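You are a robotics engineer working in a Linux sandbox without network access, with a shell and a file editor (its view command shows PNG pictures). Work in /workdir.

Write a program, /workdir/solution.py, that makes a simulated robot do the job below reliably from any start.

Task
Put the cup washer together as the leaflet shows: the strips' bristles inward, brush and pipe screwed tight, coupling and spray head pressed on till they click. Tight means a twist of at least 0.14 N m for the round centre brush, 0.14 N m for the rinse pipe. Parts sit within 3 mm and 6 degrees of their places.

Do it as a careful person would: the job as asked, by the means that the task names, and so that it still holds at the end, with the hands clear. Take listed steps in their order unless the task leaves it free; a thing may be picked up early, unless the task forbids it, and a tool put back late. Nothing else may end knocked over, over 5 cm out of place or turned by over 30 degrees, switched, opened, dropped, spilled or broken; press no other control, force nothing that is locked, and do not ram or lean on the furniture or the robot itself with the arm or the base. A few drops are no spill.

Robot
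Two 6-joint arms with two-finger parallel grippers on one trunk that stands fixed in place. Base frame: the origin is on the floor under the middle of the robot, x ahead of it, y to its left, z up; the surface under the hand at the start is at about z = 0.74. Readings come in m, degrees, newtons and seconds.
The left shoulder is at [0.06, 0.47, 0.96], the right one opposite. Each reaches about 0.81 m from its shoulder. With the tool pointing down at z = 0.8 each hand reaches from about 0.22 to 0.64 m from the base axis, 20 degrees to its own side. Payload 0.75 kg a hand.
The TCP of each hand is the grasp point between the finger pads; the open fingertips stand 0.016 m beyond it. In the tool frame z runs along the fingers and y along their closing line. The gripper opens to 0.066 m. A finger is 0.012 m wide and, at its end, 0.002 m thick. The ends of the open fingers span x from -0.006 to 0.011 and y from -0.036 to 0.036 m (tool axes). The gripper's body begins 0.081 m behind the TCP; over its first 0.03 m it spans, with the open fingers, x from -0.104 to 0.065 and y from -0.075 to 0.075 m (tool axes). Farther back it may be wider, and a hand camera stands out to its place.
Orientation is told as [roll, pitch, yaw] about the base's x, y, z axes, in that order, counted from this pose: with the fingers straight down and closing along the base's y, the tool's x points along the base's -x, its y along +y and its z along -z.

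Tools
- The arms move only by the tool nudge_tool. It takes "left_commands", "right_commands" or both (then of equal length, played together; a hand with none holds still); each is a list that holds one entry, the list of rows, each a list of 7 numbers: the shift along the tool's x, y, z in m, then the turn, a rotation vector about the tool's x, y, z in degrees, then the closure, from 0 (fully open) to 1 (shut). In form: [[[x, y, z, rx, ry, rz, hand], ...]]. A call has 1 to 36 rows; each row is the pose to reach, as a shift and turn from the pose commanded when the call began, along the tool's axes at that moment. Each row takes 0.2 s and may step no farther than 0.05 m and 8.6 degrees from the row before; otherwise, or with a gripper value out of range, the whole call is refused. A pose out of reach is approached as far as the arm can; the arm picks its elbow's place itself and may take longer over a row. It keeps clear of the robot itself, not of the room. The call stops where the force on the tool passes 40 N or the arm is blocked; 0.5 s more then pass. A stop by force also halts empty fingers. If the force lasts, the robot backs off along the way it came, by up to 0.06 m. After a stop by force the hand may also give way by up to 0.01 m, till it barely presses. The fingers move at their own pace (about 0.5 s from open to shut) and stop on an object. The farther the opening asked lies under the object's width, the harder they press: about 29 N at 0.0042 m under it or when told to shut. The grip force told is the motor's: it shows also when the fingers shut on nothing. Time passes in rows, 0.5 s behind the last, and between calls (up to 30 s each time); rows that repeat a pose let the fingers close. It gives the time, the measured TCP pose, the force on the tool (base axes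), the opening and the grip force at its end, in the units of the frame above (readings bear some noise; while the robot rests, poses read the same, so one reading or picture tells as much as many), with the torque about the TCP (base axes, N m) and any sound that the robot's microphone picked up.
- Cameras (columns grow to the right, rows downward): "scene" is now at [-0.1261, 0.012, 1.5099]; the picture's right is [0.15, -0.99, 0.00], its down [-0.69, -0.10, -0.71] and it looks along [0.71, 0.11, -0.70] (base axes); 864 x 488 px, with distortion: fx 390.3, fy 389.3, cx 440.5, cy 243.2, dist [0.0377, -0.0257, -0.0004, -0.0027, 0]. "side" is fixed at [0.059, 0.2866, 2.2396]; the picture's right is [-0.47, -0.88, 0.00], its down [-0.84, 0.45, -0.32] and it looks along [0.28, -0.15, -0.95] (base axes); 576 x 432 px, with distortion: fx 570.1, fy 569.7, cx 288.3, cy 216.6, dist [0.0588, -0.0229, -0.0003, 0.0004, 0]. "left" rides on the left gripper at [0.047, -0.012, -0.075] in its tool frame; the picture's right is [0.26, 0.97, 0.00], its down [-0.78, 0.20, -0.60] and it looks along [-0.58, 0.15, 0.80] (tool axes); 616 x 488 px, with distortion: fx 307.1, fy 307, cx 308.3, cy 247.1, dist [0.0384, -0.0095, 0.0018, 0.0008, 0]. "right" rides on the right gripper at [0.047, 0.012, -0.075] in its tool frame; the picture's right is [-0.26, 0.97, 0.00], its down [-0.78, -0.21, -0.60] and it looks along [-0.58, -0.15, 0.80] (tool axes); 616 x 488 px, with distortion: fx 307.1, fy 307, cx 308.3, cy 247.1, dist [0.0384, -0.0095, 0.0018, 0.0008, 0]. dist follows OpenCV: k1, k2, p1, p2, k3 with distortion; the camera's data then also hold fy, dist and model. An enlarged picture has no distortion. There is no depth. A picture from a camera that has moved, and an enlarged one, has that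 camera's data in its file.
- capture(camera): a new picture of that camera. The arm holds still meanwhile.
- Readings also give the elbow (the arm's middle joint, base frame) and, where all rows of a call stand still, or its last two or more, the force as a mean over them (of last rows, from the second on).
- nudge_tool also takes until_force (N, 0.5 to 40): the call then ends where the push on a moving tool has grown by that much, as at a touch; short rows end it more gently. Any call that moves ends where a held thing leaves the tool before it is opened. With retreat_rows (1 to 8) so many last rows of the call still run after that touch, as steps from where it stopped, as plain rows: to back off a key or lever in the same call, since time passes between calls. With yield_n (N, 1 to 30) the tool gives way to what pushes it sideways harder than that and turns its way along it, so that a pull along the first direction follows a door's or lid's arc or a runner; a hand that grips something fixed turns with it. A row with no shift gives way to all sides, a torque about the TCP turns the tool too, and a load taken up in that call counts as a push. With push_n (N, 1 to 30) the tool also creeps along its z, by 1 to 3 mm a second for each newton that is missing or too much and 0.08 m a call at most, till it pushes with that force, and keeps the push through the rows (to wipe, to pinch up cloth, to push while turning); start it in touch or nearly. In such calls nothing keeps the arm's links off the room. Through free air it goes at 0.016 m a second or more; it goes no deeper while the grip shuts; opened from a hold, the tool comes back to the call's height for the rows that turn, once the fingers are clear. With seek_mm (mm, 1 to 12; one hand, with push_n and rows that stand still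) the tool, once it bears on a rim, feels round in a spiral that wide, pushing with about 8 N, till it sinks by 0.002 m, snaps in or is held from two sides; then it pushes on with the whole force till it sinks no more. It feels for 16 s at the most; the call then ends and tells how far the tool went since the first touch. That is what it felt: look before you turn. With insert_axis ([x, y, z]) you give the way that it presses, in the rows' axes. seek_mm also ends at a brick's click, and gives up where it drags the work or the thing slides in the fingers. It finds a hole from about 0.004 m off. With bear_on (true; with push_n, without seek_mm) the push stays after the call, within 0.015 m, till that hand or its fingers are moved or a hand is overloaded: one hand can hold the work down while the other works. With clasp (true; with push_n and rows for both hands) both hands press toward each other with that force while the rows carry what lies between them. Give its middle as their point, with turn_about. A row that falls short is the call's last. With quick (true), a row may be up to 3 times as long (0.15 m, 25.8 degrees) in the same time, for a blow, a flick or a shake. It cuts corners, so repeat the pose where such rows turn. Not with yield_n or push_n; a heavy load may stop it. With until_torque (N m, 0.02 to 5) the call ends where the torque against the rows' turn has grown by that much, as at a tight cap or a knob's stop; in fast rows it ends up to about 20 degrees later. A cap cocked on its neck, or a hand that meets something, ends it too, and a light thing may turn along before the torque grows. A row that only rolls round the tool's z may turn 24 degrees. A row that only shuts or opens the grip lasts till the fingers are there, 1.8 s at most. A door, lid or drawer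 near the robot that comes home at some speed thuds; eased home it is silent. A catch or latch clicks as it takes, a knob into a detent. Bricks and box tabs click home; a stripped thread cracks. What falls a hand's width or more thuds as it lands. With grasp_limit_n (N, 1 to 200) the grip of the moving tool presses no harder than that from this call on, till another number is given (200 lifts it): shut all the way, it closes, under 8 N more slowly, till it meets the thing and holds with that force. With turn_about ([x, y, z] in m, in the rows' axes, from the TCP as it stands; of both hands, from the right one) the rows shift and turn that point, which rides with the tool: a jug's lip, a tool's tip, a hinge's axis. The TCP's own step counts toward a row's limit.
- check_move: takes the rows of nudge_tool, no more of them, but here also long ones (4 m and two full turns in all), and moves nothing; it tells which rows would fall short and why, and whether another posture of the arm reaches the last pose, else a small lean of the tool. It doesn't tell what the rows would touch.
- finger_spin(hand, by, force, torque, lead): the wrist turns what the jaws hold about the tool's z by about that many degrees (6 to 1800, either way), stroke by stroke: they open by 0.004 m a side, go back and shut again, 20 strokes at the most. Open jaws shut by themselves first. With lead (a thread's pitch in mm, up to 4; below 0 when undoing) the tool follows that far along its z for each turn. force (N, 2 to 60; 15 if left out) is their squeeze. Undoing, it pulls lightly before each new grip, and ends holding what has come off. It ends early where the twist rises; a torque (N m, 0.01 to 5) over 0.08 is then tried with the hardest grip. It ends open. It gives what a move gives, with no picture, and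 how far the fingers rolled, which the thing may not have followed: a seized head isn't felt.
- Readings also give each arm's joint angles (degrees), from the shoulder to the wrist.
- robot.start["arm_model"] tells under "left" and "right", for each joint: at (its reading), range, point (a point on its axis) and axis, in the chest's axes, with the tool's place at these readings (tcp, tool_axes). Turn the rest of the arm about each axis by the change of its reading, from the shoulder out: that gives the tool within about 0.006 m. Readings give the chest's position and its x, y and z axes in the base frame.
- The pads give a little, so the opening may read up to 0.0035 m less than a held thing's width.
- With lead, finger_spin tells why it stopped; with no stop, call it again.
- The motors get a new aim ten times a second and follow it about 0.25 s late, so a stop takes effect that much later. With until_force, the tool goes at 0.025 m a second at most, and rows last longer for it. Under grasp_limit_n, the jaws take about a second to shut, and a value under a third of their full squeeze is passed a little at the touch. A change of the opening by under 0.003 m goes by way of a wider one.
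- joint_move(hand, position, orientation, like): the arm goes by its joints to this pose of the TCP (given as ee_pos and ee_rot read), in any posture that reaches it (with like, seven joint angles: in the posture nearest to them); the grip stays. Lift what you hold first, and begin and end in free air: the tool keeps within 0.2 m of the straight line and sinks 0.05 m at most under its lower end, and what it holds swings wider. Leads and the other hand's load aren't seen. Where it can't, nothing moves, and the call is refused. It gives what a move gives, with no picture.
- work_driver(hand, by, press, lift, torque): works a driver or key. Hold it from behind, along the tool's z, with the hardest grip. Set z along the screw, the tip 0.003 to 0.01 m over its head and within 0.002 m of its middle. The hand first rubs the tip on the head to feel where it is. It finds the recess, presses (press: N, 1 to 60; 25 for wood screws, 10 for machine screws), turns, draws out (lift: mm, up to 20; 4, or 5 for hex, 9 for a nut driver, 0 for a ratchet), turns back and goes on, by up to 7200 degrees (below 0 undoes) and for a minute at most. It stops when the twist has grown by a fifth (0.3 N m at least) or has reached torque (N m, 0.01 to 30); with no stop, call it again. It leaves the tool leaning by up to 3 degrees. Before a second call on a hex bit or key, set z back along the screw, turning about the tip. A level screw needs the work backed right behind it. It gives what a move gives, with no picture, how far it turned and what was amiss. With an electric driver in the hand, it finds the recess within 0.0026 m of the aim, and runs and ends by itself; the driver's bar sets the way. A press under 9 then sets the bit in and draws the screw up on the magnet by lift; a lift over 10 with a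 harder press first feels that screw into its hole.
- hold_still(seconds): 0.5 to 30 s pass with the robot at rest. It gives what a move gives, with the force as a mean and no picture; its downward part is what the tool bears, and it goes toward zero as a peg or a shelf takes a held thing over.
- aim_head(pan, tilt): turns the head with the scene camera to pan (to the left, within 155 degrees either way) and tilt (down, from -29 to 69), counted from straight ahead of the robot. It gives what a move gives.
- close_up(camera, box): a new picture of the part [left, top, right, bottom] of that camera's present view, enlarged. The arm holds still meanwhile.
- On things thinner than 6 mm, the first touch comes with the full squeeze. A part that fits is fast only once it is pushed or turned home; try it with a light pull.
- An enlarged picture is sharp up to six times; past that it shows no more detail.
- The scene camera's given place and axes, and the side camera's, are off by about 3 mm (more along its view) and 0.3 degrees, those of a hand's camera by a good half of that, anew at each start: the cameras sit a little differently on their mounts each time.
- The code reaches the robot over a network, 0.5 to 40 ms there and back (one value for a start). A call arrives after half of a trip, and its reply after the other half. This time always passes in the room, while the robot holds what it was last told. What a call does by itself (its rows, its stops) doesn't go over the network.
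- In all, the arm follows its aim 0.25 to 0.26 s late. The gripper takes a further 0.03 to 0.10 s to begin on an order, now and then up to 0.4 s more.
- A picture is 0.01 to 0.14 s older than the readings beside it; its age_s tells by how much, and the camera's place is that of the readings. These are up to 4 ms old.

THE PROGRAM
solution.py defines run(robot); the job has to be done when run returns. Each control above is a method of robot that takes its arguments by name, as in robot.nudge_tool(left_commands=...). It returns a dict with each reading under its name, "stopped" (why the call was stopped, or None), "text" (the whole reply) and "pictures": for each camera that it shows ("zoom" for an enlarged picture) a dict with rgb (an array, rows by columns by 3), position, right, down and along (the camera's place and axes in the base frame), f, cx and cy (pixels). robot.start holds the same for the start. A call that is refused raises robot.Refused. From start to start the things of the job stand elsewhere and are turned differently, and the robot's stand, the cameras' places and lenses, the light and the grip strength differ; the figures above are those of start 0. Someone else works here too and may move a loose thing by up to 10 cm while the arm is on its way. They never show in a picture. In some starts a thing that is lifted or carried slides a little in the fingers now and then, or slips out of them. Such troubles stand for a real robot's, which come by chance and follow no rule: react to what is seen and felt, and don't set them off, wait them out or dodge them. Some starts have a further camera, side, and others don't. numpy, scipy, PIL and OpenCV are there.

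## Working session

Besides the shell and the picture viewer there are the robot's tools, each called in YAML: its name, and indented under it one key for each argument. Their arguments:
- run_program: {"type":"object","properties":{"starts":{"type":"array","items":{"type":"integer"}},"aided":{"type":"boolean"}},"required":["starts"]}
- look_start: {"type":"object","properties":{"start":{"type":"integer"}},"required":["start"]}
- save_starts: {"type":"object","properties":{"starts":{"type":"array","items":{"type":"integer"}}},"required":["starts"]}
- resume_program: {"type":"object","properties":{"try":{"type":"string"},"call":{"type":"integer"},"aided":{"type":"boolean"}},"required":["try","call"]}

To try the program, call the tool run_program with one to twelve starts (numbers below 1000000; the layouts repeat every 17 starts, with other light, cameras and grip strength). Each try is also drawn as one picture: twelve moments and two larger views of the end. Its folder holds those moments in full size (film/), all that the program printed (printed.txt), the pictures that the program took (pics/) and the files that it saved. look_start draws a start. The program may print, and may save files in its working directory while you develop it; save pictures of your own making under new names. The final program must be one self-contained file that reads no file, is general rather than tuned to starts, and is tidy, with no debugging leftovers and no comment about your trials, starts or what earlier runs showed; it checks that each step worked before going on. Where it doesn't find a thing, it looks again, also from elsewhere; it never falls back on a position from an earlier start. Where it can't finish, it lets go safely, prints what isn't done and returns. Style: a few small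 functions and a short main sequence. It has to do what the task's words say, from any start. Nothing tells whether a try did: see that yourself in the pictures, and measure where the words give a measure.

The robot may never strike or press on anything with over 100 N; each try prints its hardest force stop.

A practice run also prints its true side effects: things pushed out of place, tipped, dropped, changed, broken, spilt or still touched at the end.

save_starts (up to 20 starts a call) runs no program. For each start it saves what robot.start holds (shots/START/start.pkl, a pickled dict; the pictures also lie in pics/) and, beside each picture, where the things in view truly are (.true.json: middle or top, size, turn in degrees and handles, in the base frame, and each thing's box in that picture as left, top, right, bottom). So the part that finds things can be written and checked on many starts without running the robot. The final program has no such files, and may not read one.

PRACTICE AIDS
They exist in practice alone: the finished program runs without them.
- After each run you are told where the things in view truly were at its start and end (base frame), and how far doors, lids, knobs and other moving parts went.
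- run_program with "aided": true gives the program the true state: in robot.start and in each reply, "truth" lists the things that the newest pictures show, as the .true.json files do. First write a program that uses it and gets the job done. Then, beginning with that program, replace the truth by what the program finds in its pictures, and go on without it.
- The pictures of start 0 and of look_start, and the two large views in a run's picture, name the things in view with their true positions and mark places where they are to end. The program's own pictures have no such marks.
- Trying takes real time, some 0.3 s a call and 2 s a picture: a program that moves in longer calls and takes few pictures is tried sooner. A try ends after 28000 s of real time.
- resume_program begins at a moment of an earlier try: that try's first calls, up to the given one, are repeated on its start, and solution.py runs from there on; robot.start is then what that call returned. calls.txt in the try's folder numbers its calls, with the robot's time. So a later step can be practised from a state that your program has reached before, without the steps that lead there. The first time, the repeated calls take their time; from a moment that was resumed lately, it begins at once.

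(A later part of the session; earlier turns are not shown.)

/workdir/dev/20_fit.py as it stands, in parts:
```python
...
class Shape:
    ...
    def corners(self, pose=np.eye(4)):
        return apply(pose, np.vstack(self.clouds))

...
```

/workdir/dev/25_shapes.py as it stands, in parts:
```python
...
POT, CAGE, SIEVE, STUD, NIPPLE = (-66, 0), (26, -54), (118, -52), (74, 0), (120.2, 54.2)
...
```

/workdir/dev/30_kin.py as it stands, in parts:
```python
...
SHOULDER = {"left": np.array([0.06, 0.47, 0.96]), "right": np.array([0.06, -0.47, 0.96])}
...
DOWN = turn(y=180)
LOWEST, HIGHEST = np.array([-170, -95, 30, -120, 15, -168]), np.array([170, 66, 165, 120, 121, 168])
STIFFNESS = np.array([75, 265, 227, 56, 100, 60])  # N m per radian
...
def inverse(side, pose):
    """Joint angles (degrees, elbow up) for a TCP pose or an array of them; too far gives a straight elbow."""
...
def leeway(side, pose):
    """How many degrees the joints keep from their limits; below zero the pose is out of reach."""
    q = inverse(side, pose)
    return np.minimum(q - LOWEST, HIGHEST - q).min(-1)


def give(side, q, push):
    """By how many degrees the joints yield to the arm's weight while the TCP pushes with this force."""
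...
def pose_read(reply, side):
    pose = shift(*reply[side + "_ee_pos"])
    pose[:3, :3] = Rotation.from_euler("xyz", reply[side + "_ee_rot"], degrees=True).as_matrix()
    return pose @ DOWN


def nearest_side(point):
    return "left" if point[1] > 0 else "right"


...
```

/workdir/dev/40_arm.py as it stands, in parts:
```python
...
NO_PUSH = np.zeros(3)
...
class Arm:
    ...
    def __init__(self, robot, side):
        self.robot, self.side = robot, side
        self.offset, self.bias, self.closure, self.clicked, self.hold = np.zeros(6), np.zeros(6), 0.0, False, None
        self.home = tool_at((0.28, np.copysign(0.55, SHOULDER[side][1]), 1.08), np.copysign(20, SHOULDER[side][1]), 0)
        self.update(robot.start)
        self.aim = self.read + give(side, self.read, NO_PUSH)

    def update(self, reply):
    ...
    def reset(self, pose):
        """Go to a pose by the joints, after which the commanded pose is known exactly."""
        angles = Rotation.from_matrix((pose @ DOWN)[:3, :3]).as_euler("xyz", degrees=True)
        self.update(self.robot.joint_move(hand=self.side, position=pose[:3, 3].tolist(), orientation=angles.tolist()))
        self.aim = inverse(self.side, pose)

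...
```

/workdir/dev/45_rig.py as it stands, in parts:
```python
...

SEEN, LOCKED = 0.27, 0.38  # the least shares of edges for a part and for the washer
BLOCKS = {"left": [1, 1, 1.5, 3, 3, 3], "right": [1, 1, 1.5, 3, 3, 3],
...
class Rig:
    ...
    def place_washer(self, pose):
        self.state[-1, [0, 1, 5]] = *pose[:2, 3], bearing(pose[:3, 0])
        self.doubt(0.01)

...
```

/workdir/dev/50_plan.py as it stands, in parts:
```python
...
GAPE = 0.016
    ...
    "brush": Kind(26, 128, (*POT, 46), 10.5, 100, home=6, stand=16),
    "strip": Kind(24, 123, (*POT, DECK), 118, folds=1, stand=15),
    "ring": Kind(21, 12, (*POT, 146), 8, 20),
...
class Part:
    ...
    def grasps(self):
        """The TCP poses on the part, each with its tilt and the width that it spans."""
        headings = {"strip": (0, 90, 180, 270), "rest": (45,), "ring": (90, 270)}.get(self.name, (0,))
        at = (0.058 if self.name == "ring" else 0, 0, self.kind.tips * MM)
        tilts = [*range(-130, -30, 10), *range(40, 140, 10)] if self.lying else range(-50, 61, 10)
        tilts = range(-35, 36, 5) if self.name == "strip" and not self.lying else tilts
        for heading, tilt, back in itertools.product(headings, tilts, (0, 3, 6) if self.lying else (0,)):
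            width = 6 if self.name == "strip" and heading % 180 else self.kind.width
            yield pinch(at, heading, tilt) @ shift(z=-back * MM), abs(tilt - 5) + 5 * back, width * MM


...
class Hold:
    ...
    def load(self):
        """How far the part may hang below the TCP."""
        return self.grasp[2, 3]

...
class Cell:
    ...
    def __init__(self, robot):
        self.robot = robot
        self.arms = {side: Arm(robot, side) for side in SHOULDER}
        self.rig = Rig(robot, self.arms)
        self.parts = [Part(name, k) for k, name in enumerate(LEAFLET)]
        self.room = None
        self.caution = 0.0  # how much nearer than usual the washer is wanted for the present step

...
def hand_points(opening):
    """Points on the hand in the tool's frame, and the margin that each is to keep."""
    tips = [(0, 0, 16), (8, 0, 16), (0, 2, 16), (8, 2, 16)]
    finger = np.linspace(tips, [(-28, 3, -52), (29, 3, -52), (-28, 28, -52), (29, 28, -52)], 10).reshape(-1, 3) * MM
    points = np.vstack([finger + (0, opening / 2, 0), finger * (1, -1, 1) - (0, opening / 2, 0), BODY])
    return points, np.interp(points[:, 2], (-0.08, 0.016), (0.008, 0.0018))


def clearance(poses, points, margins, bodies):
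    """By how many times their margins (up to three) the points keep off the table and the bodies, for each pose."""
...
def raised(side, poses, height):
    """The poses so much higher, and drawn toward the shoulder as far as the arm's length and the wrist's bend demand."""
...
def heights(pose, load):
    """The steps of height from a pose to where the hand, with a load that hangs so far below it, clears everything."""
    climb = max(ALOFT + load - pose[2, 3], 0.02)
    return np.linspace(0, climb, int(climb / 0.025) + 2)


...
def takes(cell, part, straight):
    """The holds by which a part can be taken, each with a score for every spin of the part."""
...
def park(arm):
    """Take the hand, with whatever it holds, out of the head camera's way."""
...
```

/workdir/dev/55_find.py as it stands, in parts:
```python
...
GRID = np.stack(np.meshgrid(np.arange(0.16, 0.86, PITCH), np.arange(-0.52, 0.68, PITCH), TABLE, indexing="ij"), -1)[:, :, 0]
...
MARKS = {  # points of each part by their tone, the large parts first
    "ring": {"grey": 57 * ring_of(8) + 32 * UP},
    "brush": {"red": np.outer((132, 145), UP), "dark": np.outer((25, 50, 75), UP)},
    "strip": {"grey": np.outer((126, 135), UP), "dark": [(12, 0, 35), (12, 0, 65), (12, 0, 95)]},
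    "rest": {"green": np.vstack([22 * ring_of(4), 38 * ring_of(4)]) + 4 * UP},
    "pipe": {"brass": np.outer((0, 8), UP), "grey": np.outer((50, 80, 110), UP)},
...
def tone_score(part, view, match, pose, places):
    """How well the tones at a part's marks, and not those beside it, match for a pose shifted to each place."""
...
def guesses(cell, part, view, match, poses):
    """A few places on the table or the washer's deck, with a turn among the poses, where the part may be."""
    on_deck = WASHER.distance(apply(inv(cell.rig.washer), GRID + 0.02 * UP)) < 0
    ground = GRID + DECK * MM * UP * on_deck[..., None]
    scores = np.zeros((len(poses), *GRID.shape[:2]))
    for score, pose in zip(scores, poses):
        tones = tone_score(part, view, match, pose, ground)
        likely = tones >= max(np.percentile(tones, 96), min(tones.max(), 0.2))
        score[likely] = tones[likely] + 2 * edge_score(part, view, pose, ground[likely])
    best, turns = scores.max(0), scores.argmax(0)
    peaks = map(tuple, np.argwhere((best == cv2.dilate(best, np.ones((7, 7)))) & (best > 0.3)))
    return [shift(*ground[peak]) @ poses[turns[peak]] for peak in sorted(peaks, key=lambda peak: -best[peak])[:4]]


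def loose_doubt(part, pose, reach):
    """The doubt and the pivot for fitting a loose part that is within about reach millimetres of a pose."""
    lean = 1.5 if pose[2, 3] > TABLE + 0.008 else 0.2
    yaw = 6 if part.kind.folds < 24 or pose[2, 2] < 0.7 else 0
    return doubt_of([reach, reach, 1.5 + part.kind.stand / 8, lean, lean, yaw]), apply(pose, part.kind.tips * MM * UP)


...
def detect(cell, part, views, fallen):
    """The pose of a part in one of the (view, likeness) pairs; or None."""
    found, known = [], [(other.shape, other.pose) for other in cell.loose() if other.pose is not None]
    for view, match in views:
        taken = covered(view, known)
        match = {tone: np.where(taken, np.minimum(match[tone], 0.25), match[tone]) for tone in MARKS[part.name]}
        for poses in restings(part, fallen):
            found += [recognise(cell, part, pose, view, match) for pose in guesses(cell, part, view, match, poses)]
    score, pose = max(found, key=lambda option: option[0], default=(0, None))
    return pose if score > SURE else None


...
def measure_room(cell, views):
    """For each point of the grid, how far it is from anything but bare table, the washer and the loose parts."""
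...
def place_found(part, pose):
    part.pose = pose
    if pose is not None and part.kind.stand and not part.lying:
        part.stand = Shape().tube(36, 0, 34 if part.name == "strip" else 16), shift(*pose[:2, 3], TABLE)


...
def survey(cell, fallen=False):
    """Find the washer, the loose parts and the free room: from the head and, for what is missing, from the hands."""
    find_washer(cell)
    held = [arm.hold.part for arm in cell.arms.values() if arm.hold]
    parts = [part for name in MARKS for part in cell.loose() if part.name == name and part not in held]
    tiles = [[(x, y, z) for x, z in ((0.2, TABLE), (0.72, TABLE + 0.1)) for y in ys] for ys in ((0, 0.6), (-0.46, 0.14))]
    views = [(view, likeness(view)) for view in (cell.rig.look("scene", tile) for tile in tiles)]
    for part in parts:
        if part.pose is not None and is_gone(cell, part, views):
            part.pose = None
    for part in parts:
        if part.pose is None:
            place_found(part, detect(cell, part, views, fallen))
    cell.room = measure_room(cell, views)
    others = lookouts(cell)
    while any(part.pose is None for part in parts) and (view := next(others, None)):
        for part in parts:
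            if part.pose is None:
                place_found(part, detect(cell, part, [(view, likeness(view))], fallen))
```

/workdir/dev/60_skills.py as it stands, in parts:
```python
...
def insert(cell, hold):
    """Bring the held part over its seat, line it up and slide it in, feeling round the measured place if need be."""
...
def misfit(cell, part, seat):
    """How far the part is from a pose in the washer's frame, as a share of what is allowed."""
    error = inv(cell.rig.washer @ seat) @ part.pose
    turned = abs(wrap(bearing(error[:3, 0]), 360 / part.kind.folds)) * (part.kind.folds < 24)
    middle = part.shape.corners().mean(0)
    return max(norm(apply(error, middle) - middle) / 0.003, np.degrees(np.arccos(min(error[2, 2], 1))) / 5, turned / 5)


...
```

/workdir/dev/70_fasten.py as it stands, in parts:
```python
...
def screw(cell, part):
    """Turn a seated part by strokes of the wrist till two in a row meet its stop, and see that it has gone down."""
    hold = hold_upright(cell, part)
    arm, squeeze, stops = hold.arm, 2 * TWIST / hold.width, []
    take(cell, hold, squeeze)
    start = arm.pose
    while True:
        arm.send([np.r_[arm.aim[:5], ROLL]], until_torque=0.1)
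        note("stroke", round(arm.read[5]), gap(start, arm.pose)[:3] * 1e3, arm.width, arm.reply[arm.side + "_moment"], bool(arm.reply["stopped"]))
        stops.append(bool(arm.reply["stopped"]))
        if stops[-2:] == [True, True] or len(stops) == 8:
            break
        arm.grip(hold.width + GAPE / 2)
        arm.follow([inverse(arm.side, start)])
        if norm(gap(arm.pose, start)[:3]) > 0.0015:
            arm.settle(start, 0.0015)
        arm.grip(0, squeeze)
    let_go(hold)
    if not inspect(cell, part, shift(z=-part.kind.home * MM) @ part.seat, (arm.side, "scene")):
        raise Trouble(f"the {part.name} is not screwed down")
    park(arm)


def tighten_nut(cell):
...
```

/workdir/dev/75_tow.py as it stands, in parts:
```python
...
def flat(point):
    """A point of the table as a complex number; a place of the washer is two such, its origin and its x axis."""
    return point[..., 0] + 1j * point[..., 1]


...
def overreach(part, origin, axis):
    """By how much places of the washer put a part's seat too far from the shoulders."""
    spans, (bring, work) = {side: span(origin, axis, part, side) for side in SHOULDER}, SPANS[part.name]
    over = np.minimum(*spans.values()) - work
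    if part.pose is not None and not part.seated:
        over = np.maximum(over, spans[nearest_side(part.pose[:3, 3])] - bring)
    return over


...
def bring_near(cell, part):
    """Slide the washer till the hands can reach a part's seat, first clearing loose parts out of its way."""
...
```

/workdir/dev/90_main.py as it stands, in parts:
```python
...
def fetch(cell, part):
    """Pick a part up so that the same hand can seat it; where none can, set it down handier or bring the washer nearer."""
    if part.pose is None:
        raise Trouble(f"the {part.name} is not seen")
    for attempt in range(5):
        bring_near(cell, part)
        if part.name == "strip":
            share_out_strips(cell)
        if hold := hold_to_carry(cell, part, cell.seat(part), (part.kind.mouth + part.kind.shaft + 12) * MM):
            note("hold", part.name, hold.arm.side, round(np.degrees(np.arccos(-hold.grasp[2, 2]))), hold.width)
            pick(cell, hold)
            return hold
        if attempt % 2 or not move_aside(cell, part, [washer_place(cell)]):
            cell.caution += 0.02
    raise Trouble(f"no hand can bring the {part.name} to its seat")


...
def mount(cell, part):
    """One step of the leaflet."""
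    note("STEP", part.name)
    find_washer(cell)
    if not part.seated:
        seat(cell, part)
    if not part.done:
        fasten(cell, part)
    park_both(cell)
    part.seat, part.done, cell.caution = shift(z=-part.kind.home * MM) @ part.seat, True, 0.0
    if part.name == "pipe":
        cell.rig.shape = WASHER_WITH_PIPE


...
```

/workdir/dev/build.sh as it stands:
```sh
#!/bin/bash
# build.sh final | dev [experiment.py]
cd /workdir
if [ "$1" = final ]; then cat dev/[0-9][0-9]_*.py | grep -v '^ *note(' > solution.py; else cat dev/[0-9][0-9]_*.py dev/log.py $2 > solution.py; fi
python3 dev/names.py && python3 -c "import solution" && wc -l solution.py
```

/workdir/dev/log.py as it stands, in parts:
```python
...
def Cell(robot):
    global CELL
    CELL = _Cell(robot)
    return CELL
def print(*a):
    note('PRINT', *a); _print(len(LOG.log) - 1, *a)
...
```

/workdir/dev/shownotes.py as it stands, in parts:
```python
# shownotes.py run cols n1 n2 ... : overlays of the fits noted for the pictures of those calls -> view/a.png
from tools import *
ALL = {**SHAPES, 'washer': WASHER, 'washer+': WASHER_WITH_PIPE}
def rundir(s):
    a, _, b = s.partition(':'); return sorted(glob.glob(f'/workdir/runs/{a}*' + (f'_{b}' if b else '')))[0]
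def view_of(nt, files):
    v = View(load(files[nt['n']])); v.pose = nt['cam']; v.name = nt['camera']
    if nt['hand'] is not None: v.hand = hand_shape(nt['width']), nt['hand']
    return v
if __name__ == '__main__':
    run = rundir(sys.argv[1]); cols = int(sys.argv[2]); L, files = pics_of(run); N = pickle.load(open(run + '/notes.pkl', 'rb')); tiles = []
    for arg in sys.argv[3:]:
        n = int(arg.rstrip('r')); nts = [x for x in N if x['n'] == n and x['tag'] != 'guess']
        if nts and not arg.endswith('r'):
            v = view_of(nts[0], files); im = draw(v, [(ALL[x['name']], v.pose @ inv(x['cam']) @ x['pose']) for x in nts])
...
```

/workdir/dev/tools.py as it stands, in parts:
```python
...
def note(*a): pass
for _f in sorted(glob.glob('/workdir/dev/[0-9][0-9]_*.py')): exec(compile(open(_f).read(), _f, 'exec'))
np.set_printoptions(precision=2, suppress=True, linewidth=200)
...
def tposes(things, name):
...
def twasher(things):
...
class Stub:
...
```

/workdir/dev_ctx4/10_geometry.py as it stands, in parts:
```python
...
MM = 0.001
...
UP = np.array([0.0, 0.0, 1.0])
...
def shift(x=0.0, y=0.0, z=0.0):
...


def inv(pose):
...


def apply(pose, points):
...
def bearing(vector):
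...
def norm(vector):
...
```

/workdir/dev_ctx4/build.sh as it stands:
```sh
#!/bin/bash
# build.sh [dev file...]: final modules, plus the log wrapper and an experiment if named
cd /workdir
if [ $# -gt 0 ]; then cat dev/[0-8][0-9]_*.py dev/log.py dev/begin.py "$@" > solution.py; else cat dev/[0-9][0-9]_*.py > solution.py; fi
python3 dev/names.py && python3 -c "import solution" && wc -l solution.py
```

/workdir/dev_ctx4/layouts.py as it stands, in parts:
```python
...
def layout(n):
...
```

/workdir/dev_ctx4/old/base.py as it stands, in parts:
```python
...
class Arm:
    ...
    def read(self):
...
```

```bash
cd /workdir; export OMP_NUM_THREADS=1; cat > /tmp/a.py <<'E'
import sys; sys.path.insert(0,'/workdir/dev')
from mock import *
for n,name in ((9,'cage'),(10,'sleeve'),(5,'cage'),(16,'cage'),(8,'sieve')):
    things=layout(n); cell=Cell(Stub(n)); cell.rig.place_washer(twasher(things))
    for nm in MARKS:
        for part,pose in zip([p for p in cell.parts if p.name==nm],tposes(things,nm)): place_found(part,pose)
    part=[p for p in cell.parts if p.name==name][0]; W=cell.rig.washer
    print(n,name,part.pose[:2,3],'washer',W[:2,3],round(bearing(W[:3,0])),'local',apply(inv(W),part.pose[:3,3])[:2],[round(norm((part.pose[:3,3]-SHOULDER[s])[:2]),3) for s in SHOULDER])
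    print('  takes',[(h.arm.side[0],round(np.degrees(np.arccos(-h.grasp[2,2]))),round(s.max(),1)) for h,s in takes(cell,part,0.015)])
    print('  near',[(p.name,np.round(p.pose[:2,3]-part.pose[:2,3],3)) for p in cell.parts if p is not part and p.pose is not None and norm(p.pose[:2,3]-part.pose[:2,3])<0.2])
print('max dist', )
for n in range(17):
    things=layout(n); print(n,[(nm[:3],round(min(norm((p[:3,3]-SHOULDER[s])[:2]) for s in SHOULDER),2)) for nm in MARKS for p in tposes(things,nm)[:1] if min(norm((p[:3,3]-SHOULDER[s])[:2]) for s in SHOULDER)>0.63])
E
python3 /tmp/a.py
```

```text
9 cage [0.6  0.06] washer [0.45 0.07] -86 local [0.02 0.16] [np.float64(0.68), np.float64(0.762)]
  takes []
  near []
10 sleeve [ 0.74 -0.25] washer [0.64 0.1 ] 177 local [-0.13  0.34] [np.float64(0.99), np.float64(0.72)]
  takes []
  near [('brush', array([-0.09,  0.13])), ('pipe', array([-0.14,  0.06])), ('head', array([-0.19, -0.04]))]
5 cage [0.7  0.16] washer [0.5  0.04] -86 local [-0.11  0.21] [np.float64(0.712), np.float64(0.899)]
  takes [('l', 40, np.float64(0.0))]
  near [('strip', array([-0.09,  0.17])), ('strip', array([-0.1 ,  0.12]))]
16 cage [0.59 0.2 ] washer [0.45 0.11] -89 local [-0.09  0.14] [np.float64(0.593), np.float64(0.849)]
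  takes [('l', 0, np.float64(1.5))]
  near [('strip', array([-0.01,  0.17])), ('strip', array([0.  , 0.11]))]
8 sieve [0.6  0.19] washer [0.47 0.13] -86 local [-0.05  0.13] [np.float64(0.61), np.float64(0.857)]
  takes []
  near [('strip', array([-0.04,  0.16]))]
max dist
0 [('bru', np.float64(0.63))]
1 []
2 []
3 []
4 [('hea', np.float64(0.64)), ('sle', np.float64(0.71))]
5 [('bru', np.float64(0.65)), ('cag', np.float64(0.71)), ('sle', np.float64(0.69))]
6 []
7 [('bru', np.float64(0.65))]
8 []
9 [('cag', np.float64(0.68))]
10 [('bru', np.float64(0.7)), ('sle', np.float64(0.72))]
11 [('bru', np.float64(0.64))]
12 []
13 []
14 []
15 [('bru', np.float64(0.64))]
16 [('sle', np.float64(0.65))]
```

```bash
cd /workdir; export OMP_NUM_THREADS=1 OPENBLAS_NUM_THREADS=1; python3 - <<'E'
def sub(p,*pairs):
    s=open(p).read()
    for a,b in zip(pairs[::2],pairs[1::2]):
        assert s.count(a)==1,(p,a,s.count(a)); s=s.replace(a,b)
    open(p,'w').write(s)
open('dev/sub.py','w').write('''def sub(p,*pairs):
    p='/workdir/dev/'+p; s=open(p).read()
    for a,b in zip(pairs[::2],pairs[1::2]):
        assert s.count(a)==1,(p,a,s.count(a)); s=s.replace(a,b)
    open(p,'w').write(s)
def between(p,a,b,new):
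    p='/workdir/dev/'+p; s=open(p).read(); i=s.index(a); j=s.index(b,i+1) if b else len(s); open(p,'w').write(s[:i]+new+s[j:])
''')
E
cat > /tmp/e.py <<'E'
import sys; sys.path.insert(0,'/workdir/dev')
from sub import *
sub('50_plan.py','if self.lying else range(-50, 61, 10)','if self.lying else [*range(-50, 61, 10), 45]','folds=1, stand=15','folds=1, stand=16',
 '        self.room = None\n','        self.room, self.table = None, np.zeros(GRID.shape[:2], bool)\n')
sub('75_tow.py','''        over = np.maximum(over, spans[nearest_side(part.pose[:3, 3])] - bring)
    return over
''','''        side, place = nearest_side(part.pose[:3, 3]), flat(part.pose[:3, 3])
        way = flat(SHOULDER[side]) - place
        wrist = place + way / abs(way) * np.clip(abs(way) - 0.56, 0, 0.13)
        crowding = 0.12 - abs(origin + axis * complex(*POT) * MM - wrist) - bool(part.kind.stand)
        over = np.maximum(np.maximum(over, crowding), spans[side] - bring)
    return over
''','''put a part's seat too far from the shoulders."""''','''put a part's seat too far from the shoulders, or the pot too near the part."""''')
sub('40_arm.py','''                self.aim = self.read
''','''                self.aim = self.read + give(self.side, self.read, NO_PUSH)
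''')
sub('70_fasten.py','''is not screwed down")
    park(arm)
''','''is not screwed down")
    park(arm)
    arm.reset(arm.home)
''')
sub('45_rig.py','SEEN, LOCKED = 0.27, 0.38  # the least shares of edges for a part and for the washer','SEEN = 0.38  # the least share of its edges by which a thing counts as seen')
import re
for f in ('45_rig.py','60_skills.py'):
    p='/workdir/dev/'+f; s=open(p).read(); open(p,'w').write(s.replace('LOCKED','SEEN'))
sub('60_skills.py','''    middle = part.shape.corners().mean(0)
    return max(norm(apply(error, middle) - middle) / 0.003''','''    point = part.kind.tips * MM * UP
    return max(norm(apply(error, point) - point) / 0.003''')
sub('55_find.py','lean = 1.5 if pose','lean = 2 if pose',
'''        tones = tone_score(part, view, match, pose, ground)
''','''        tones = tone_score(part, view, match, pose, ground) * (cell.table | (pose[2, 2] > 0.7))
''',
'''    score, pose = max(found, key=lambda option: option[0], default=(0, None))
''','''    score, pose = max(found, key=lambda option: option[0] + 0.1 * option[1][2, 2], default=(0, None))
''',
'''    cell.room = measure_room(cell, views)
''','''    cell.room = measure_room(cell, views)
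    cell.table |= cell.room > 0
''')
sub('90_main.py','''    part.seat, part.done, cell.caution = shift(z=-part.kind.home * MM) @ part.seat, True, 0.0
''','''    part.seat, part.done = shift(z=-part.kind.home * MM) @ part.seat, True
''','''    for attempt in range(5):
        bring_near(cell, part)
''','''    cell.caution = 0.0
    for attempt in range(5):
        bring_near(cell, part)
''')
E
python3 /tmp/e.py; (python3 dev/mock.py 8 9 5 16 4 > /tmp/m1.txt 2>&1 &) ; timeout 500 python3 dev/mock.py 10 15 > /tmp/m2.txt 2>&1; sleep 12; cat /tmp/m1.txt /tmp/m2.txt; dev/build.sh dev
```

```text
8 13s pot 0.38,0.12 yaw -82: cagL30 [coupling>0.27,-0.15] [rest>0.39,-0.20] <socketL20 12cm 3d> sieL20 couR10 bruR45 strL10 strL5 strL5 strL5 rinL0 pipR0 nut sleR30 resR10 heaR10
9 11s pot 0.41,0.08 yaw -78: [rest>0.30,-0.20] <socketR20 4cm 7d> <socketR20 4cm -0d> cagL30 sieR10 couR40 bruR40 strL5 strL5 strL10 strL20 rinL0 pipR0 nut sleR30 resR10 heaR10
5 19s pot 0.43,0.09 yaw -95: cagL40 sieR0 [coupling>0.28,-0.04] [head>0.28,0.03] <socketR20 8cm -10d> couR0 bruR45 strL10 strL20 strL10 strL10 rinL0 pipR10 nut sleR40 resR10 heaR10
16 13s pot 0.34,0.15 yaw -94: cagL0 sieR10 <nippleR30 6cm -15d> couL30 <couplingL30 8cm 20d> <socketL20 12cm -10d> bruL45 strL5 strL5 strL5 strL5 rinL0 pipR0 nut sleR30 resR10 heaR0
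4 9s pot 0.41,0.08 yaw -104: cagR10 sieR20 couR10 <socketR20 10cm -15d> bruR40 strL5 strL10 strL5 strL20 rinL0 pipR0 nut sleR45 resR10 heaR30
10 43s pot 0.46,0.00 yaw -92: [cage>0.39,0.03] cagL20 [sieve>0.39,0.03] sieL10 couL20 <socketL30 10cm 22d> <couplingR20 8cm 20d> <socketL30 12cm 21d> <socketR20 4cm 8d> <socketR20 2cm 3d> <couplingR10 12cm 5d> <couplingR10 2cm 5d> <socketR20 2cm 1d> bruR50 <bossR20 2cm -2d> <bossR10 2cm 3d> [ring>0.46,0.44] <socketR20 4cm -5d> strL10 strL10 strL5 strL20 rinL0 <bossR20 8cm -5d> pipR20 nut <socketR40 2cm 1d> <couplingR10 2cm -3d> <couplingR10 4cm -3d> FAIL(no hand can bring the sleeve to its seat) resR10 heaR0
15 17s pot 0.36,0.04 yaw -49: [cage>0.29,-0.15] [sieve>0.32,-0.23] [coupling>0.27,-0.05] <socketR30 10cm -22d> cagR10 sieR20 <bossR30 8cm -17d> <socketR20 4cm -9d> couR20 bruR30 strL15 strL20 strL20 strL25 rinL0 <socketR30 2cm 1d> pipR10 nut sleR40 resR10 heaR10
1871 solution.py
```

```bash
cd /workdir; export OMP_NUM_THREADS=1; cat > /tmp/a.py <<'E'
import sys; sys.path.insert(0,'/workdir/dev')
from mock import *
things=layout(10); cell=Cell(Stub(10)); cell.rig.place_washer(twasher(things))
part=[p for p in cell.parts if p.name=='sleeve'][0]; place_found(part,tposes(things,'sleeve')[0]); print(part.pose[:3,3])
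for g,st,w in part.grasps():
    P=part.pose@part.spins@g; lw=leeway('right',P); k=lw.argmax()
    if lw.max()>-15: print(round(np.degrees(np.arccos(-g[2,2]))),lw.max().round(1),inverse('right',P[k]),clearance(P[k:k+1],*hand_points(w+GAPE),[]),[leeway('right',raised('right',P[k],h)).round(1) for h in heights(P[k],0.02)])
E
python3 /tmp/a.py
```

```text
[ 0.74 -0.25  0.74]
50 -0.8 [ 14.24  66.78  50.7   45.02  19.29 125.  ] [0.11] [np.float64(-0.8), np.float64(2.5), np.float64(5.4), np.float64(8.1), np.float64(10.5), np.float64(12.5), np.float64(14.3), np.float64(15.7), np.float64(15.7), np.float64(11.8)]
40 -5.0 [ 14.98  70.99  36.41  18.97  35.35 151.14] [3.] [np.float64(-5.0), np.float64(-2.0), np.float64(0.6), np.float64(2.8), np.float64(4.5), np.float64(4.0), np.float64(2.1), np.float64(2.1), np.float64(2.1), np.float64(2.1)]
40 -4.2 [18.38 70.24 36.93 -1.64 32.85  2.44] [3.] [np.float64(-4.2), np.float64(-1.4), np.float64(1.1), np.float64(3.2), np.float64(4.8), np.float64(3.9), np.float64(2.1), np.float64(2.1), np.float64(2.1), np.float64(2.1)]
50 -0.9 [ 14.36  66.94  49.06  42.02  20.3  -51.75] [2.42] [np.float64(-0.9), np.float64(2.2), np.float64(5.0), np.float64(7.5), np.float64(9.8), np.float64(11.7), np.float64(13.3), np.float64(14.6), np.float64(13.3), np.float64(9.1)]
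60 -0.2 [  13.69   66.22   57.21   97.46   15.93 -107.15] [-0.03] [np.float64(-0.2), np.float64(0.8), np.float64(0.8), np.float64(1.1), np.float64(1.8), np.float64(2.9), np.float64(4.4), np.float64(6.3), np.float64(8.6), np.float64(11.4)]
45 -1.1 [18.42 67.09 45.94 -2.67 22.    3.48] [3.] [np.float64(-1.1), np.float64(1.9), np.float64(4.5), np.float64(6.9), np.float64(8.9), np.float64(10.6), np.float64(11.9), np.float64(10.2), np.float64(6.0), np.float64(2.1)]
```

```bash
cd /workdir; python3 - <<'E'
import pickle
s=pickle.load(open('shots/10/start.pkl','rb')); m=s['arm_model']['right']
print([(j.get('at'),j.get('range')) for j in (m['joints'] if 'joints' in m else m)]); print(s['right_joint angles'])
E
```

```text
Traceback (most recent call last):
  File "<stdin>", line 3, in <module>
AttributeError: 'str' object has no attribute 'get'
```

```bash
cd /workdir; python3 - <<'E'
import pickle
s=pickle.load(open('shots/10/start.pkl','rb')); m=s['arm_model']['right']
print(str(m)[:1100]); print(s['right_joint angles'])
E
```

```text
{'at': [49.95, 5.83, 0.0, 75.74, 0.08, 99.56, 49.7], 'range': [[-175.0, 175.0], [-104.0, 70.0], [0.0, 0.0], [2.0, 178.0], [-175.0, 175.0], [-105.0, 126.0], [-175.0, 175.0]], 'point': [[0.06, -0.47, -0.0481], [0.06, -0.47, 0.0], [0.06, -0.47, 0.0], [0.1177, -0.4013, 0.2924], [0.245, -0.2499, 0.3217], [0.3087, -0.1742, 0.3364], [0.3072, -0.1757, 0.2317]], 'axis': [[0.0, 0.0, 1.0], [-0.7655, 0.6435, 0.0], [0.0, 0.0, 0.0], [-0.7655, 0.6435, 0.0], [0.6365, 0.7572, 0.1467], [-0.7656, 0.6433, 0.0014], [-0.0137, -0.0142, -0.9998]], 'slides': [False, False, False, False, False, False, False], 'tcp': [0.306, -0.177, 0.1367], 'tool_axes': [[-0.9999, -0.0037, 0.013], [-0.0039, 0.9999, -0.0141], [-0.0129, -0.0142, -0.9998]]}
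[50.0, 5.8, 0.0, 75.7, 0.1, 99.6, 49.7]
```

```bash
cd /workdir; sed -i 's/np.array(\[170, 66, 165/np.array([170, 68.5, 165/' dev/30_kin.py; dev/build.sh dev
```

```text
1871 solution.py
```

run_program:
  starts: [52,53,58,60,66]
  aided: true

```text
start 52: the program ran to its end; ended at 1186 s after 673 calls; force stops 0; side effects: cw strip on the floor; picture: runs/019_start52/film.png
truly, at the start (base frame, m): blue cup washer middle [0.44, -0.056, 0.817], turned -84.0 degrees; brush strip middle [0.614, 0.339, 0.826], turned -80.0 degrees; brush strip middle [0.624, 0.288, 0.826], turned -80.0 degrees; brush strip middle [0.633, 0.237, 0.826], turned -80.0 degrees; brush strip middle [0.643, 0.186, 0.826], turned -80.0 degrees; grey pot ring middle [0.474, 0.212, 0.757], turned 122.0 degrees; drain sieve middle [0.309, -0.129, 0.754], turned -173.0 degrees; orange tablet cage middle [0.324, 0.194, 0.759], turned 43.0 degrees; white valve sleeve middle [0.282, -0.215, 0.753], turned -107.0 degrees; green cup rest middle [0.333, -0.328, 0.749], turned 82.0 degrees; round centre brush middle [0.513, -0.31, 0.831], turned 105.0 degrees; brass hose coupling middle [0.301, 0.049, 0.768], turned 174.0 degrees; rinse pipe middle [0.536, -0.397, 0.818], turned 105.0 degrees; yellow spray head middle [0.575, -0.174, 0.751], turned -175.0 degrees; peg holder middle [0.524, -0.35, 0.755], turned -75.0 degrees; mustard dip middle [0.365, -0.54, 0.751], turned -93.0 degrees
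truly, at the end (base frame, m): blue cup washer middle [0.361, -0.009, 0.817], turned -104.0 degrees; brush strip middle [0.4, 0.016, 0.844], turned -149.0 degrees; brush strip middle [0.416, 0.078, 0.844], turned -59.0 degrees; brush strip middle [0.354, 0.094, 0.844], turned 31.0 degrees; brush strip middle [0.186, -0.251, 0.012], turned 76.0 degrees; grey pot ring middle [0.378, 0.054, 0.901], turned 180.0 degrees; drain sieve middle [0.283, -0.112, 0.788], turned 69.0 degrees; orange tablet cage middle [0.302, -0.022, 0.793], turned 89.0 degrees; white valve sleeve middle [0.343, -0.081, 0.821], turned 104.0 degrees; green cup rest middle [0.343, -0.082, 0.843], turned -13.0 degrees; round centre brush middle [0.377, 0.055, 0.856], turned 19.0 degrees; brass hose coupling middle [0.384, -0.139, 0.808], turned 158.0 degrees; rinse pipe middle [0.343, -0.081, 0.849], turned -82.0 degrees; yellow spray head middle [0.343, -0.081, 0.908], turned -159.0 degrees; mustard dip middle [0.365, -0.54, 0.751], turned -93.0 degrees; herb dip middle [0.365, -0.635, 0.751], turned -89.0 degrees
673 The cup washer is put together.

start 53: the program ran to its end; ended at 1044 s after 573 calls; force stops 0; side effects: none; picture: runs/019_start53/film.png
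truly, at the start (base frame, m): blue cup washer middle [0.527, 0.018, 0.817], turned 88.0 degrees; brush strip middle [0.475, 0.398, 0.826], turned -93.0 degrees; brush strip middle [0.473, 0.346, 0.826], turned -93.0 degrees; brush strip middle [0.47, 0.294, 0.826], turned -93.0 degrees; brush strip middle [0.468, 0.242, 0.826], turned -93.0 degrees; grey pot ring middle [0.345, 0.284, 0.757], turned -1.0 degrees; drain sieve middle [0.377, -0.178, 0.754], turned 44.0 degrees; orange tablet cage middle [0.283, 0.064, 0.759], turned 110.0 degrees; white valve sleeve middle [0.607, -0.405, 0.753], turned -6.0 degrees; green cup rest middle [0.393, -0.286, 0.749], turned -112.0 degrees; round centre brush middle [0.627, -0.23, 0.831], turned 110.0 degrees; brass hose coupling middle [0.395, 0.161, 0.768], turned -101.0 degrees; rinse pipe middle [0.658, -0.314, 0.818], turned 110.0 degrees; yellow spray head middle [0.402, -0.036, 0.751], turned 142.0 degrees; salt stick middle [0.515, -0.465, 0.751], turned 178.0 degrees; mustard dip middle [0.365, -0.49, 0.751], turned -93.0 degrees
truly, at the end (base frame, m): blue cup washer middle [0.534, 0.041, 0.817], turned 102.0 degrees; brush strip middle [0.475, 0.398, 0.826], turned -93.0 degrees; brush strip middle [0.473, 0.346, 0.826], turned -93.0 degrees; brush strip middle [0.47, 0.294, 0.826], turned -93.0 degrees; brush strip middle [0.468, 0.242, 0.826], turned -93.0 degrees; grey pot ring middle [0.345, 0.284, 0.757], turned -1.0 degrees; drain sieve middle [0.561, 0.167, 0.788], turned 101.0 degrees; orange tablet cage middle [0.582, 0.077, 0.793], turned -138.0 degrees; white valve sleeve middle [0.607, -0.405, 0.753], turned -6.0 degrees; green cup rest middle [0.356, -0.374, 0.749], turned -89.0 degrees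; round centre brush middle [0.548, -0.024, 0.862], turned 150.0 degrees; brass hose coupling middle [0.457, 0.147, 0.808], turned 120.0 degrees; rinse pipe middle [0.658, -0.314, 0.818], turned 110.0 degrees; yellow spray head middle [0.292, -0.219, 0.751], turned 6.0 degrees; herb dip middle [0.365, -0.585, 0.751], turned -89.0 degrees; mustard dip middle [0.365, -0.49, 0.751], turned -93.0 degrees
103 Trouble: the fingers missed the nipple
240 Trouble: the fingers missed the nipple
527 Trouble: the brush is out of reach for screwing
537 Trouble: the brush is out of reach for screwing
547 Trouble: the brush is out of reach for screwing
557 Trouble: the brush is out of reach for screwing
567 Trouble: the brush is out of reach for screwing
573 Not done: brush, strip, strip, strip, strip, ring, pipe, sleeve, rest, head

start 58: the program ran to its end; ended at 422 s after 233 calls; force stops 0; side effects: none; picture: runs/019_start58/film.png
truly, at the start (base frame, m): blue cup washer middle [0.493, -0.006, 0.817], turned 166.0 degrees; brush strip middle [0.578, 0.375, 0.826], turned -71.0 degrees; brush strip middle [0.595, 0.326, 0.826], turned -71.0 degrees; brush strip middle [0.612, 0.277, 0.826], turned -71.0 degrees; brush strip middle [0.629, 0.228, 0.826], turned -71.0 degrees; grey pot ring middle [0.436, 0.272, 0.757], turned 59.0 degrees; drain sieve middle [0.283, 0.059, 0.754], turned -152.0 degrees; orange tablet cage middle [0.539, -0.165, 0.759], turned -38.0 degrees; white valve sleeve middle [0.443, -0.179, 0.753], turned 177.0 degrees; green cup rest middle [0.362, -0.31, 0.749], turned -169.0 degrees; round centre brush middle [0.654, -0.205, 0.831], turned 73.0 degrees; brass hose coupling middle [0.274, -0.205, 0.768], turned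 -9.0 degrees; rinse pipe middle [0.627, -0.291, 0.818], turned 73.0 degrees; yellow spray head middle [0.515, -0.288, 0.751], turned -97.0 degrees; steel collar middle [0.59, 0.69, 0.761], turned 90.0 degrees; white bearing ring middle [0.59, 0.745, 0.767], turned 90.0 degrees
truly, at the end (base frame, m): blue cup washer middle [0.411, 0.095, 0.817], turned 175.0 degrees; brush strip middle [0.578, 0.375, 0.826], turned -71.0 degrees; brush strip middle [0.595, 0.326, 0.826], turned -71.0 degrees; brush strip middle [0.612, 0.277, 0.826], turned -71.0 degrees; brush strip middle [0.629, 0.228, 0.826], turned -71.0 degrees; grey pot ring middle [0.436, 0.272, 0.757], turned 59.0 degrees; drain sieve middle [0.298, 0.155, 0.788], turned 61.0 degrees; orange tablet cage middle [0.39, 0.15, 0.793], turned -103.0 degrees; white valve sleeve middle [0.443, -0.179, 0.753], turned 177.0 degrees; green cup rest middle [0.362, -0.31, 0.749], turned -169.0 degrees; round centre brush middle [0.654, -0.205, 0.831], turned 73.0 degrees; brass hose coupling middle [0.287, 0.051, 0.808], turned -15.0 degrees; rinse pipe middle [0.627, -0.291, 0.818], turned 73.0 degrees; yellow spray head middle [0.515, -0.288, 0.751], turned -97.0 degrees; herb dip middle [0.365, -0.585, 0.751], turned -89.0 degrees; mustard dip middle [0.365, -0.49, 0.751], turned -93.0 degrees
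163 Trouble: the brush is not where it was seen
177 Trouble: the brush is not where it was seen
191 Trouble: the brush is not where it was seen
211 Trouble: the brush is not where it was seen
225 Trouble: the brush is not where it was seen
233 Not done: brush, strip, strip, strip, strip, ring, pipe, sleeve, rest, head

start 60: the program ran to its end; ended at 1302 s after 721 calls; force stops 0; side effects: none; picture: runs/019_start60/film.png
truly, at the start (base frame, m): blue cup washer middle [0.448, 0.07, 0.817], turned -86.0 degrees; brush strip middle [0.458, 0.432, 0.826], turned -93.0 degrees; brush strip middle [0.455, 0.38, 0.826], turned -93.0 degrees; brush strip middle [0.453, 0.328, 0.826], turned -93.0 degrees; brush strip middle [0.451, 0.276, 0.826], turned -93.0 degrees; grey pot ring middle [0.326, 0.32, 0.757], turned 79.0 degrees; drain sieve middle [0.292, 0.022, 0.754], turned 173.0 degrees; orange tablet cage middle [0.605, 0.062, 0.759], turned 145.0 degrees; white valve sleeve middle [0.383, -0.314, 0.753], turned -55.0 degrees; green cup rest middle [0.344, -0.174, 0.749], turned -28.0 degrees; round centre brush middle [0.479, -0.209, 0.831], turned 90.0 degrees; brass hose coupling middle [0.294, 0.176, 0.768], turned -14.0 degrees; rinse pipe middle [0.479, -0.299, 0.818], turned 90.0 degrees; yellow spray head middle [0.323, -0.288, 0.751], turned -87.0 degrees; brush strip holder middle [0.46, 0.354, 0.757], turned -93.0 degrees; leaflet middle [0.744, 0.088, 0.873], turned -92.0 degrees
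truly, at the end (base frame, m): blue cup washer middle [0.387, 0.058, 0.817], turned -96.0 degrees; brush strip middle [0.359, 0.095, 0.844], turned 129.0 degrees; brush strip middle [0.365, 0.159, 0.844], turned 39.0 degrees; brush strip middle [0.429, 0.151, 0.844], turned -51.0 degrees; brush strip middle [0.423, 0.088, 0.844], turned -141.0 degrees; grey pot ring middle [0.394, 0.124, 0.901], turned 30.0 degrees; drain sieve middle [0.322, -0.054, 0.788], turned 13.0 degrees; orange tablet cage middle [0.33, 0.038, 0.793], turned -147.0 degrees; white valve sleeve middle [0.379, -0.015, 0.821], turned 73.0 degrees; green cup rest middle [0.378, -0.016, 0.843], turned 84.0 degrees; round centre brush middle [0.394, 0.123, 0.856], turned -144.0 degrees; brass hose coupling middle [0.428, -0.067, 0.808], turned -108.0 degrees; rinse pipe middle [0.379, -0.016, 0.849], turned 122.0 degrees; yellow spray head middle [0.379, -0.016, 0.908], turned 160.0 degrees; herb dip middle [0.315, -0.535, 0.751], turned -89.0 degrees; mustard dip middle [0.315, -0.44, 0.751], turned -93.0 degrees
176 Trouble: the fingers do not get round the coupling
721 The cup washer is put together.

start 66: the program ran to its end; ended at 748 s after 408 calls; force stops 0; side effects: none; picture: runs/019_start66/film.png
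truly, at the start (base frame, m): blue cup washer middle [0.491, 0.068, 0.817], turned -3.0 degrees; brush strip middle [0.661, 0.379, 0.826], turned -96.0 degrees; brush strip middle [0.656, 0.327, 0.826], turned -96.0 degrees; brush strip middle [0.651, 0.275, 0.826], turned -96.0 degrees; brush strip middle [0.645, 0.224, 0.826], turned -96.0 degrees; grey pot ring middle [0.435, 0.294, 0.757], turned 6.0 degrees; drain sieve middle [0.384, -0.103, 0.754], turned -49.0 degrees; orange tablet cage middle [0.433, -0.059, 0.759], turned 89.0 degrees; white valve sleeve middle [0.463, -0.268, 0.753], turned -143.0 degrees; green cup rest middle [0.323, -0.354, 0.749], turned -54.0 degrees; round centre brush middle [0.612, -0.149, 0.831], turned 69.0 degrees; brass hose coupling middle [0.297, 0.135, 0.768], turned -157.0 degrees; rinse pipe middle [0.579, -0.233, 0.818], turned 69.0 degrees; yellow spray head middle [0.405, -0.25, 0.751], turned -139.0 degrees; white bearing ring middle [0.59, 0.745, 0.767], turned 90.0 degrees; steel collar middle [0.59, 0.69, 0.761], turned 90.0 degrees
truly, at the end (base frame, m): blue cup washer middle [0.408, 0.132, 0.817], turned 16.0 degrees; brush strip middle [0.661, 0.379, 0.826], turned -97.0 degrees; brush strip middle [0.655, 0.327, 0.826], turned -97.0 degrees; brush strip middle [0.649, 0.276, 0.826], turned -97.0 degrees; brush strip middle [0.373, 0.163, 0.945], turned 151.0 degrees; grey pot ring middle [0.439, 0.352, 0.757], turned -21.0 degrees; drain sieve middle [0.536, 0.113, 0.788], turned -18.0 degrees; orange tablet cage middle [0.448, 0.087, 0.793], turned -36.0 degrees; white valve sleeve middle [0.463, -0.268, 0.753], turned -143.0 degrees; green cup rest middle [0.323, -0.354, 0.749], turned -54.0 degrees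; round centre brush middle [0.344, 0.114, 0.856], turned 96.0 degrees; brass hose coupling middle [0.509, 0.216, 0.808], turned 135.0 degrees; rinse pipe middle [0.579, -0.233, 0.818], turned 69.0 degrees; yellow spray head middle [0.405, -0.25, 0.751], turned -139.0 degrees; herb dip middle [0.365, -0.585, 0.751], turned -89.0 degrees; mustard dip middle [0.365, -0.49, 0.751], turned -93.0 degrees
27 Trouble: stopped in row 1 (left hand): the held thing left the tool; the commanded pose is now the measured one
72 Trouble: stopped in row 7 (right hand): the arm was blocked; the commanded pose is now the measured one
109 Trouble: the fingers do not get round the cage
360 Trouble: the strip does not sit in its place
372 Trouble: no hand can bring the strip to its seat
382 Trouble: no hand can bring the strip to its seat
392 Trouble: no hand can bring the strip to its seat
402 Trouble: no hand can bring the strip to its seat
408 Not done: strip, strip, strip, strip, ring, pipe, sleeve, rest, head
```

```bash
cd /workdir; cat > dev/d.sh <<'E'
#!/bin/bash
# d.sh run start from to [extra grep -v pattern]
awk -v a=$3 -v b=$4 '$1>=a && $1<=b' /workdir/runs/$1*_start$2/detail.txt | grep -v "${5:- lock }" | cut -c1-150
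E
chmod +x dev/d.sh
dev/d.sh 019 52 0 9999 ' lock \| refine\| slid\| spot\| held\| dragged\| = \| took' | sed -n '22,200p'; echo; grep -h END runs/019*/detail.txt
```

```text
204 t390 stroke 149 [-0.2 -0.0997 -0.405] 0.0248 [0.01, 0.07, 0.06] False
210 t413 stroke 150 [-1.3 0.00423 -1.33] 0.0248 [-0.03, -0.07, 0.06] False
216 t428 stroke -126 [-0.198 0.71 0.284] 0.0248 [-0.13, -0.02, -0.17] True
222 t436 stroke -145 [-0.294 1.01 -0.11] 0.0252 [-0.07, -0.04, -0.26] True
227 t440 inspected [1.7 0.1 1.3] lean [-0.6 0] yaw 0 0.45
229 t448 STEP strip
230 t448 plan 0.1 ['coupling'] 2 []
244 t475 towed [1.5 -4.4 -0 0 0 0.1]
244 t475 hold strip left 20 0.006
269 t512 entered [-1 0.4 -5.2 0.2 0.3 0.1]
286 t531 inspected [-5 3 -0] lean [2.4 -1.1] yaw -1 0.53
289 t542 STEP strip
290 t542 hold strip left 30 0.006
314 t581 entered [-0.2 0.6 -6 -0 0.3 -0.3]
329 t596 inspected [-0.6 -0.5 0.1] lean [0.5 0.4] yaw -1 0.25
332 t608 STEP strip
333 t608 hold strip left 35 0.024
357 t648 entered [0.3 0.5 -8.3 0.5 0.1 0]
366 t658 HEARD heard: thud, thud
370 t660 inspected [-2 1.3 -1.8] lean [0.5 -0.2] yaw -1 0.75
372 t671 STEP strip
373 t671 hold strip left 20 0.024
402 t712 entered [1 -0.5 -7 0.1 -0.1 0.1]
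421 t733 inspected [-3.5 0.8 -0.1] lean [1.8 -0.3] yaw 0 0.36
424 t744 STEP ring
425 t744 hold ring left 0 0.021
455 t787 entered [-0.6 0.4 -5.2 0.2 0.4 0]
463 t794 inspected [-0.7 -0.1 -0.4] lean [0 0.2] yaw -0 0.26
466 t804 STEP pipe
467 t804 hold pipe right 0 0.014
494 t848 entered [0.8 0.1 -6.3 -0.4 0.2 0]
500 t852 inspected [0.4 -0.1 0.5] lean [0.3 0.1] yaw -0 0.34
512 t887 stroke 150 [0.416 -0.815 -1.52] 0.0126 [-0.12, 0.02, 0.08] False
520 t909 stroke 149 [0.509 -0.102 -0.636] 0.0129 [0.03, 0.05, 0.08] False
527 t932 stroke 149 [0.195 0.00292 -1.41] 0.0126 [-0.11, 0.04, 0.04] False
532 t950 stroke 26 [0.398 -0.496 -1.6] 0.0126 [0.03, 0.03, -0.15] True
539 t963 stroke -118 [-1.52 -0.0923 -1.12] 0.0126 [0.02, 0.08, -0.06] True
544 t968 inspected [0.2 0.2 0.9] lean [0.1 -0] yaw 0 0.31
547 t976 nut True
555 t991 turned [0.09, -0.03, 0.19]
560 t1002 STEP sleeve
561 t1002 hold sleeve right 40 0.024
587 t1048 entered [0.7 -0.1 -9.6 0.4 -0.2 -0.4]
598 t1061 inspected [0.6 0.3 0.1] lean [-0.7 0.2] yaw 0 0.21
601 t1074 STEP rest
602 t1074 hold rest right 10 0.026
627 t1114 entered [-0.5 -0.9 -6.9 -0.1 0.2 -0]
637 t1125 inspected [0.1 -0.7 0.6] lean [0 0.3] yaw 0 0.31
640 t1136 STEP head
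641 t1136 hold head right 20 0.024
665 t1170 entered [-0 0 -4.9 -0 0.2 0.1]
667 t1173 HEARD heard: snap
667 t1173 pressed 8 [-0.1 -0.4 -2.5 0.1 -0 0] True
673 t1186 PRINT The cup washer is put together.
673 t1186 END cpu 95

673 t1186 END cpu 95
573 t1044 END cpu 135
233 t422 END cpu 74
721 t1302 END cpu 105
408 t748 END cpu 117
```

```bash
cd /workdir; export OMP_NUM_THREADS=1; dev/d.sh 019 52 333 371; cat > dev/calls.py <<'E'
# calls.py RUN:START a b : the calls' readings
from shownotes import *
run=rundir(sys.argv[1]); L=pickle.load(open(run+'/log.pkl','rb'))
for n in range(int(sys.argv[2]),int(sys.argv[3])+1):
    name,kw,d=L[n]; side=kw.get('hand') or next((s for s in SHOULDER if s+'_commands' in kw),None)
    if side: print(n,side[0],len(kw.get(side+'_commands',[[]])[0]),f"t{d['t']}",np.round(1e3*np.array(d[side+'_ee_pos']),1).tolist(),np.round(inverse(side,pose_read(d,side))).astype(int).tolist(),'F',d[side+'_contact_force'],'w',d[side+'_gripper_width'],d[side+'_grasp_force'],(d['stopped'] or '')[:60])
    elif len(sys.argv)>4: print(n,kw.get('camera'),[(t['centre'],t['tilt']) for t in d.get('truth') or [] if sys.argv[4] in t['name']])
E
python3 dev/calls.py 019:52 355 370 'brush strip'; python3 dev/shownotes.py 019:52 3 358 359 360 368 369 370
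```

```text
333 t608 hold strip left 35 0.024
335 t616 spot l strip 0.71 [1 1.2 0.8 0.3 -1.3 8]
339 t620 spot l strip 0.79 [4.6 0.1 0.4 -0 -2 0.3]
342 t625 took left strip 0.0226 0.024
347 t638 held l strip 0.74 [4.7 0.5 1.9 0.8 -2.9 -0]
348 t638 refine r strip 0.29 [-3.7 0.6 -3.1 -0.3 -0.9 -0.6]
349 t638 refine s strip 0.57 [-0.6 -1.7 -9.2 -0.1 0.2 0.3]
349 t638 = [1 -0.8 140] lean [-2.4 0.6] yaw -0
353 t644 held l strip 0.71 [1 1.7 1 0 -0.3 0]
354 t644 refine r strip 0.26 [-2.3 0.7 -6.6 -0.4 -1 -0.7]
355 t644 refine s strip 0.70 [-0.3 -1.8 -5 -0.3 0.2 0.7]
355 t644 = [-0.8 -1 121] lean [0.3 0.5] yaw 1
357 t648 entered [0.3 0.5 -8.3 0.5 0.1 0]
358 t648 held l strip 0.70 [0.3 1.9 0.9 0.4 -0.1 -0.8]
359 t648 refine r strip 0.28 [-2 1.2 -20.3 -0.4 -0.8 -0.8]
360 t648 refine s strip 0.72 [-0 -1.9 0.1 -0.3 0.1 0.8]
360 t648 = [1.3 1.5 111] lean [-0.2 -0.5] yaw -0
361 t651 slid 110 8 0 0.5
362 t652 slid 109 3 3 -0.3
363 t654 slid 110 3 6 0.1
364 t655 slid 109 3 9 0.2
366 t658 HEARD heard: thud, thud
368 t660 refine l strip 0.85 [-2.4 0.1 -1.8 -0.1 0.5 -0.9]
369 t660 refine r strip 0.28 [-0.1 0 -3.7 0.1 0 -0.1]
370 t660 refine s strip 0.35 [-0.1 0.1 -3.6 0 0 -0.1]
370 t660 inspected [-2 1.3 -1.8] lean [0.5 -0.2] yaw -1 0.75Traceback (most recent call last):
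  File "/workdir/dev/calls.py", line 3, in <module>
    run=rundir(sys.argv[1]); L=pickle.load(open(run+'/log.pkl','rb'))
  File "/workdir/dev/shownotes.py", line 5, in rundir
    a, _, b = s.partition(':'); return sorted(glob.glob(f'/workdir/runs/{a}*' + (f'_{b}' if b else '')))[0]
                                       ~~~~~~~~~~~~~~~~~~~~~~~~~~~~~~~~~~~~~~~~~~~~~~~~~~~~~~~~~~~~~~~~~^^^
IndexError: list index out of range
Traceback (most recent call last):
  File "/workdir/dev/shownotes.py", line 11, in <module>
    run = rundir(sys.argv[1]); cols = int(sys.argv[2]); L, files = pics_of(run); N = pickle.load(open(run + '/notes.pkl', 'rb')); tiles = []
  File "/workdir/dev/shownotes.py", line 5, in rundir
    a, _, b = s.partition(':'); return sorted(glob.glob(f'/workdir/runs/{a}*' + (f'_{b}' if b else '')))[0]
                                       ~~~~~~~~~~~~~~~~~~~~~~~~~~~~~~~~~~~~~~~~~~~~~~~~~~~~~~~~~~~~~~~~~^^^
IndexError: list index out of range
```

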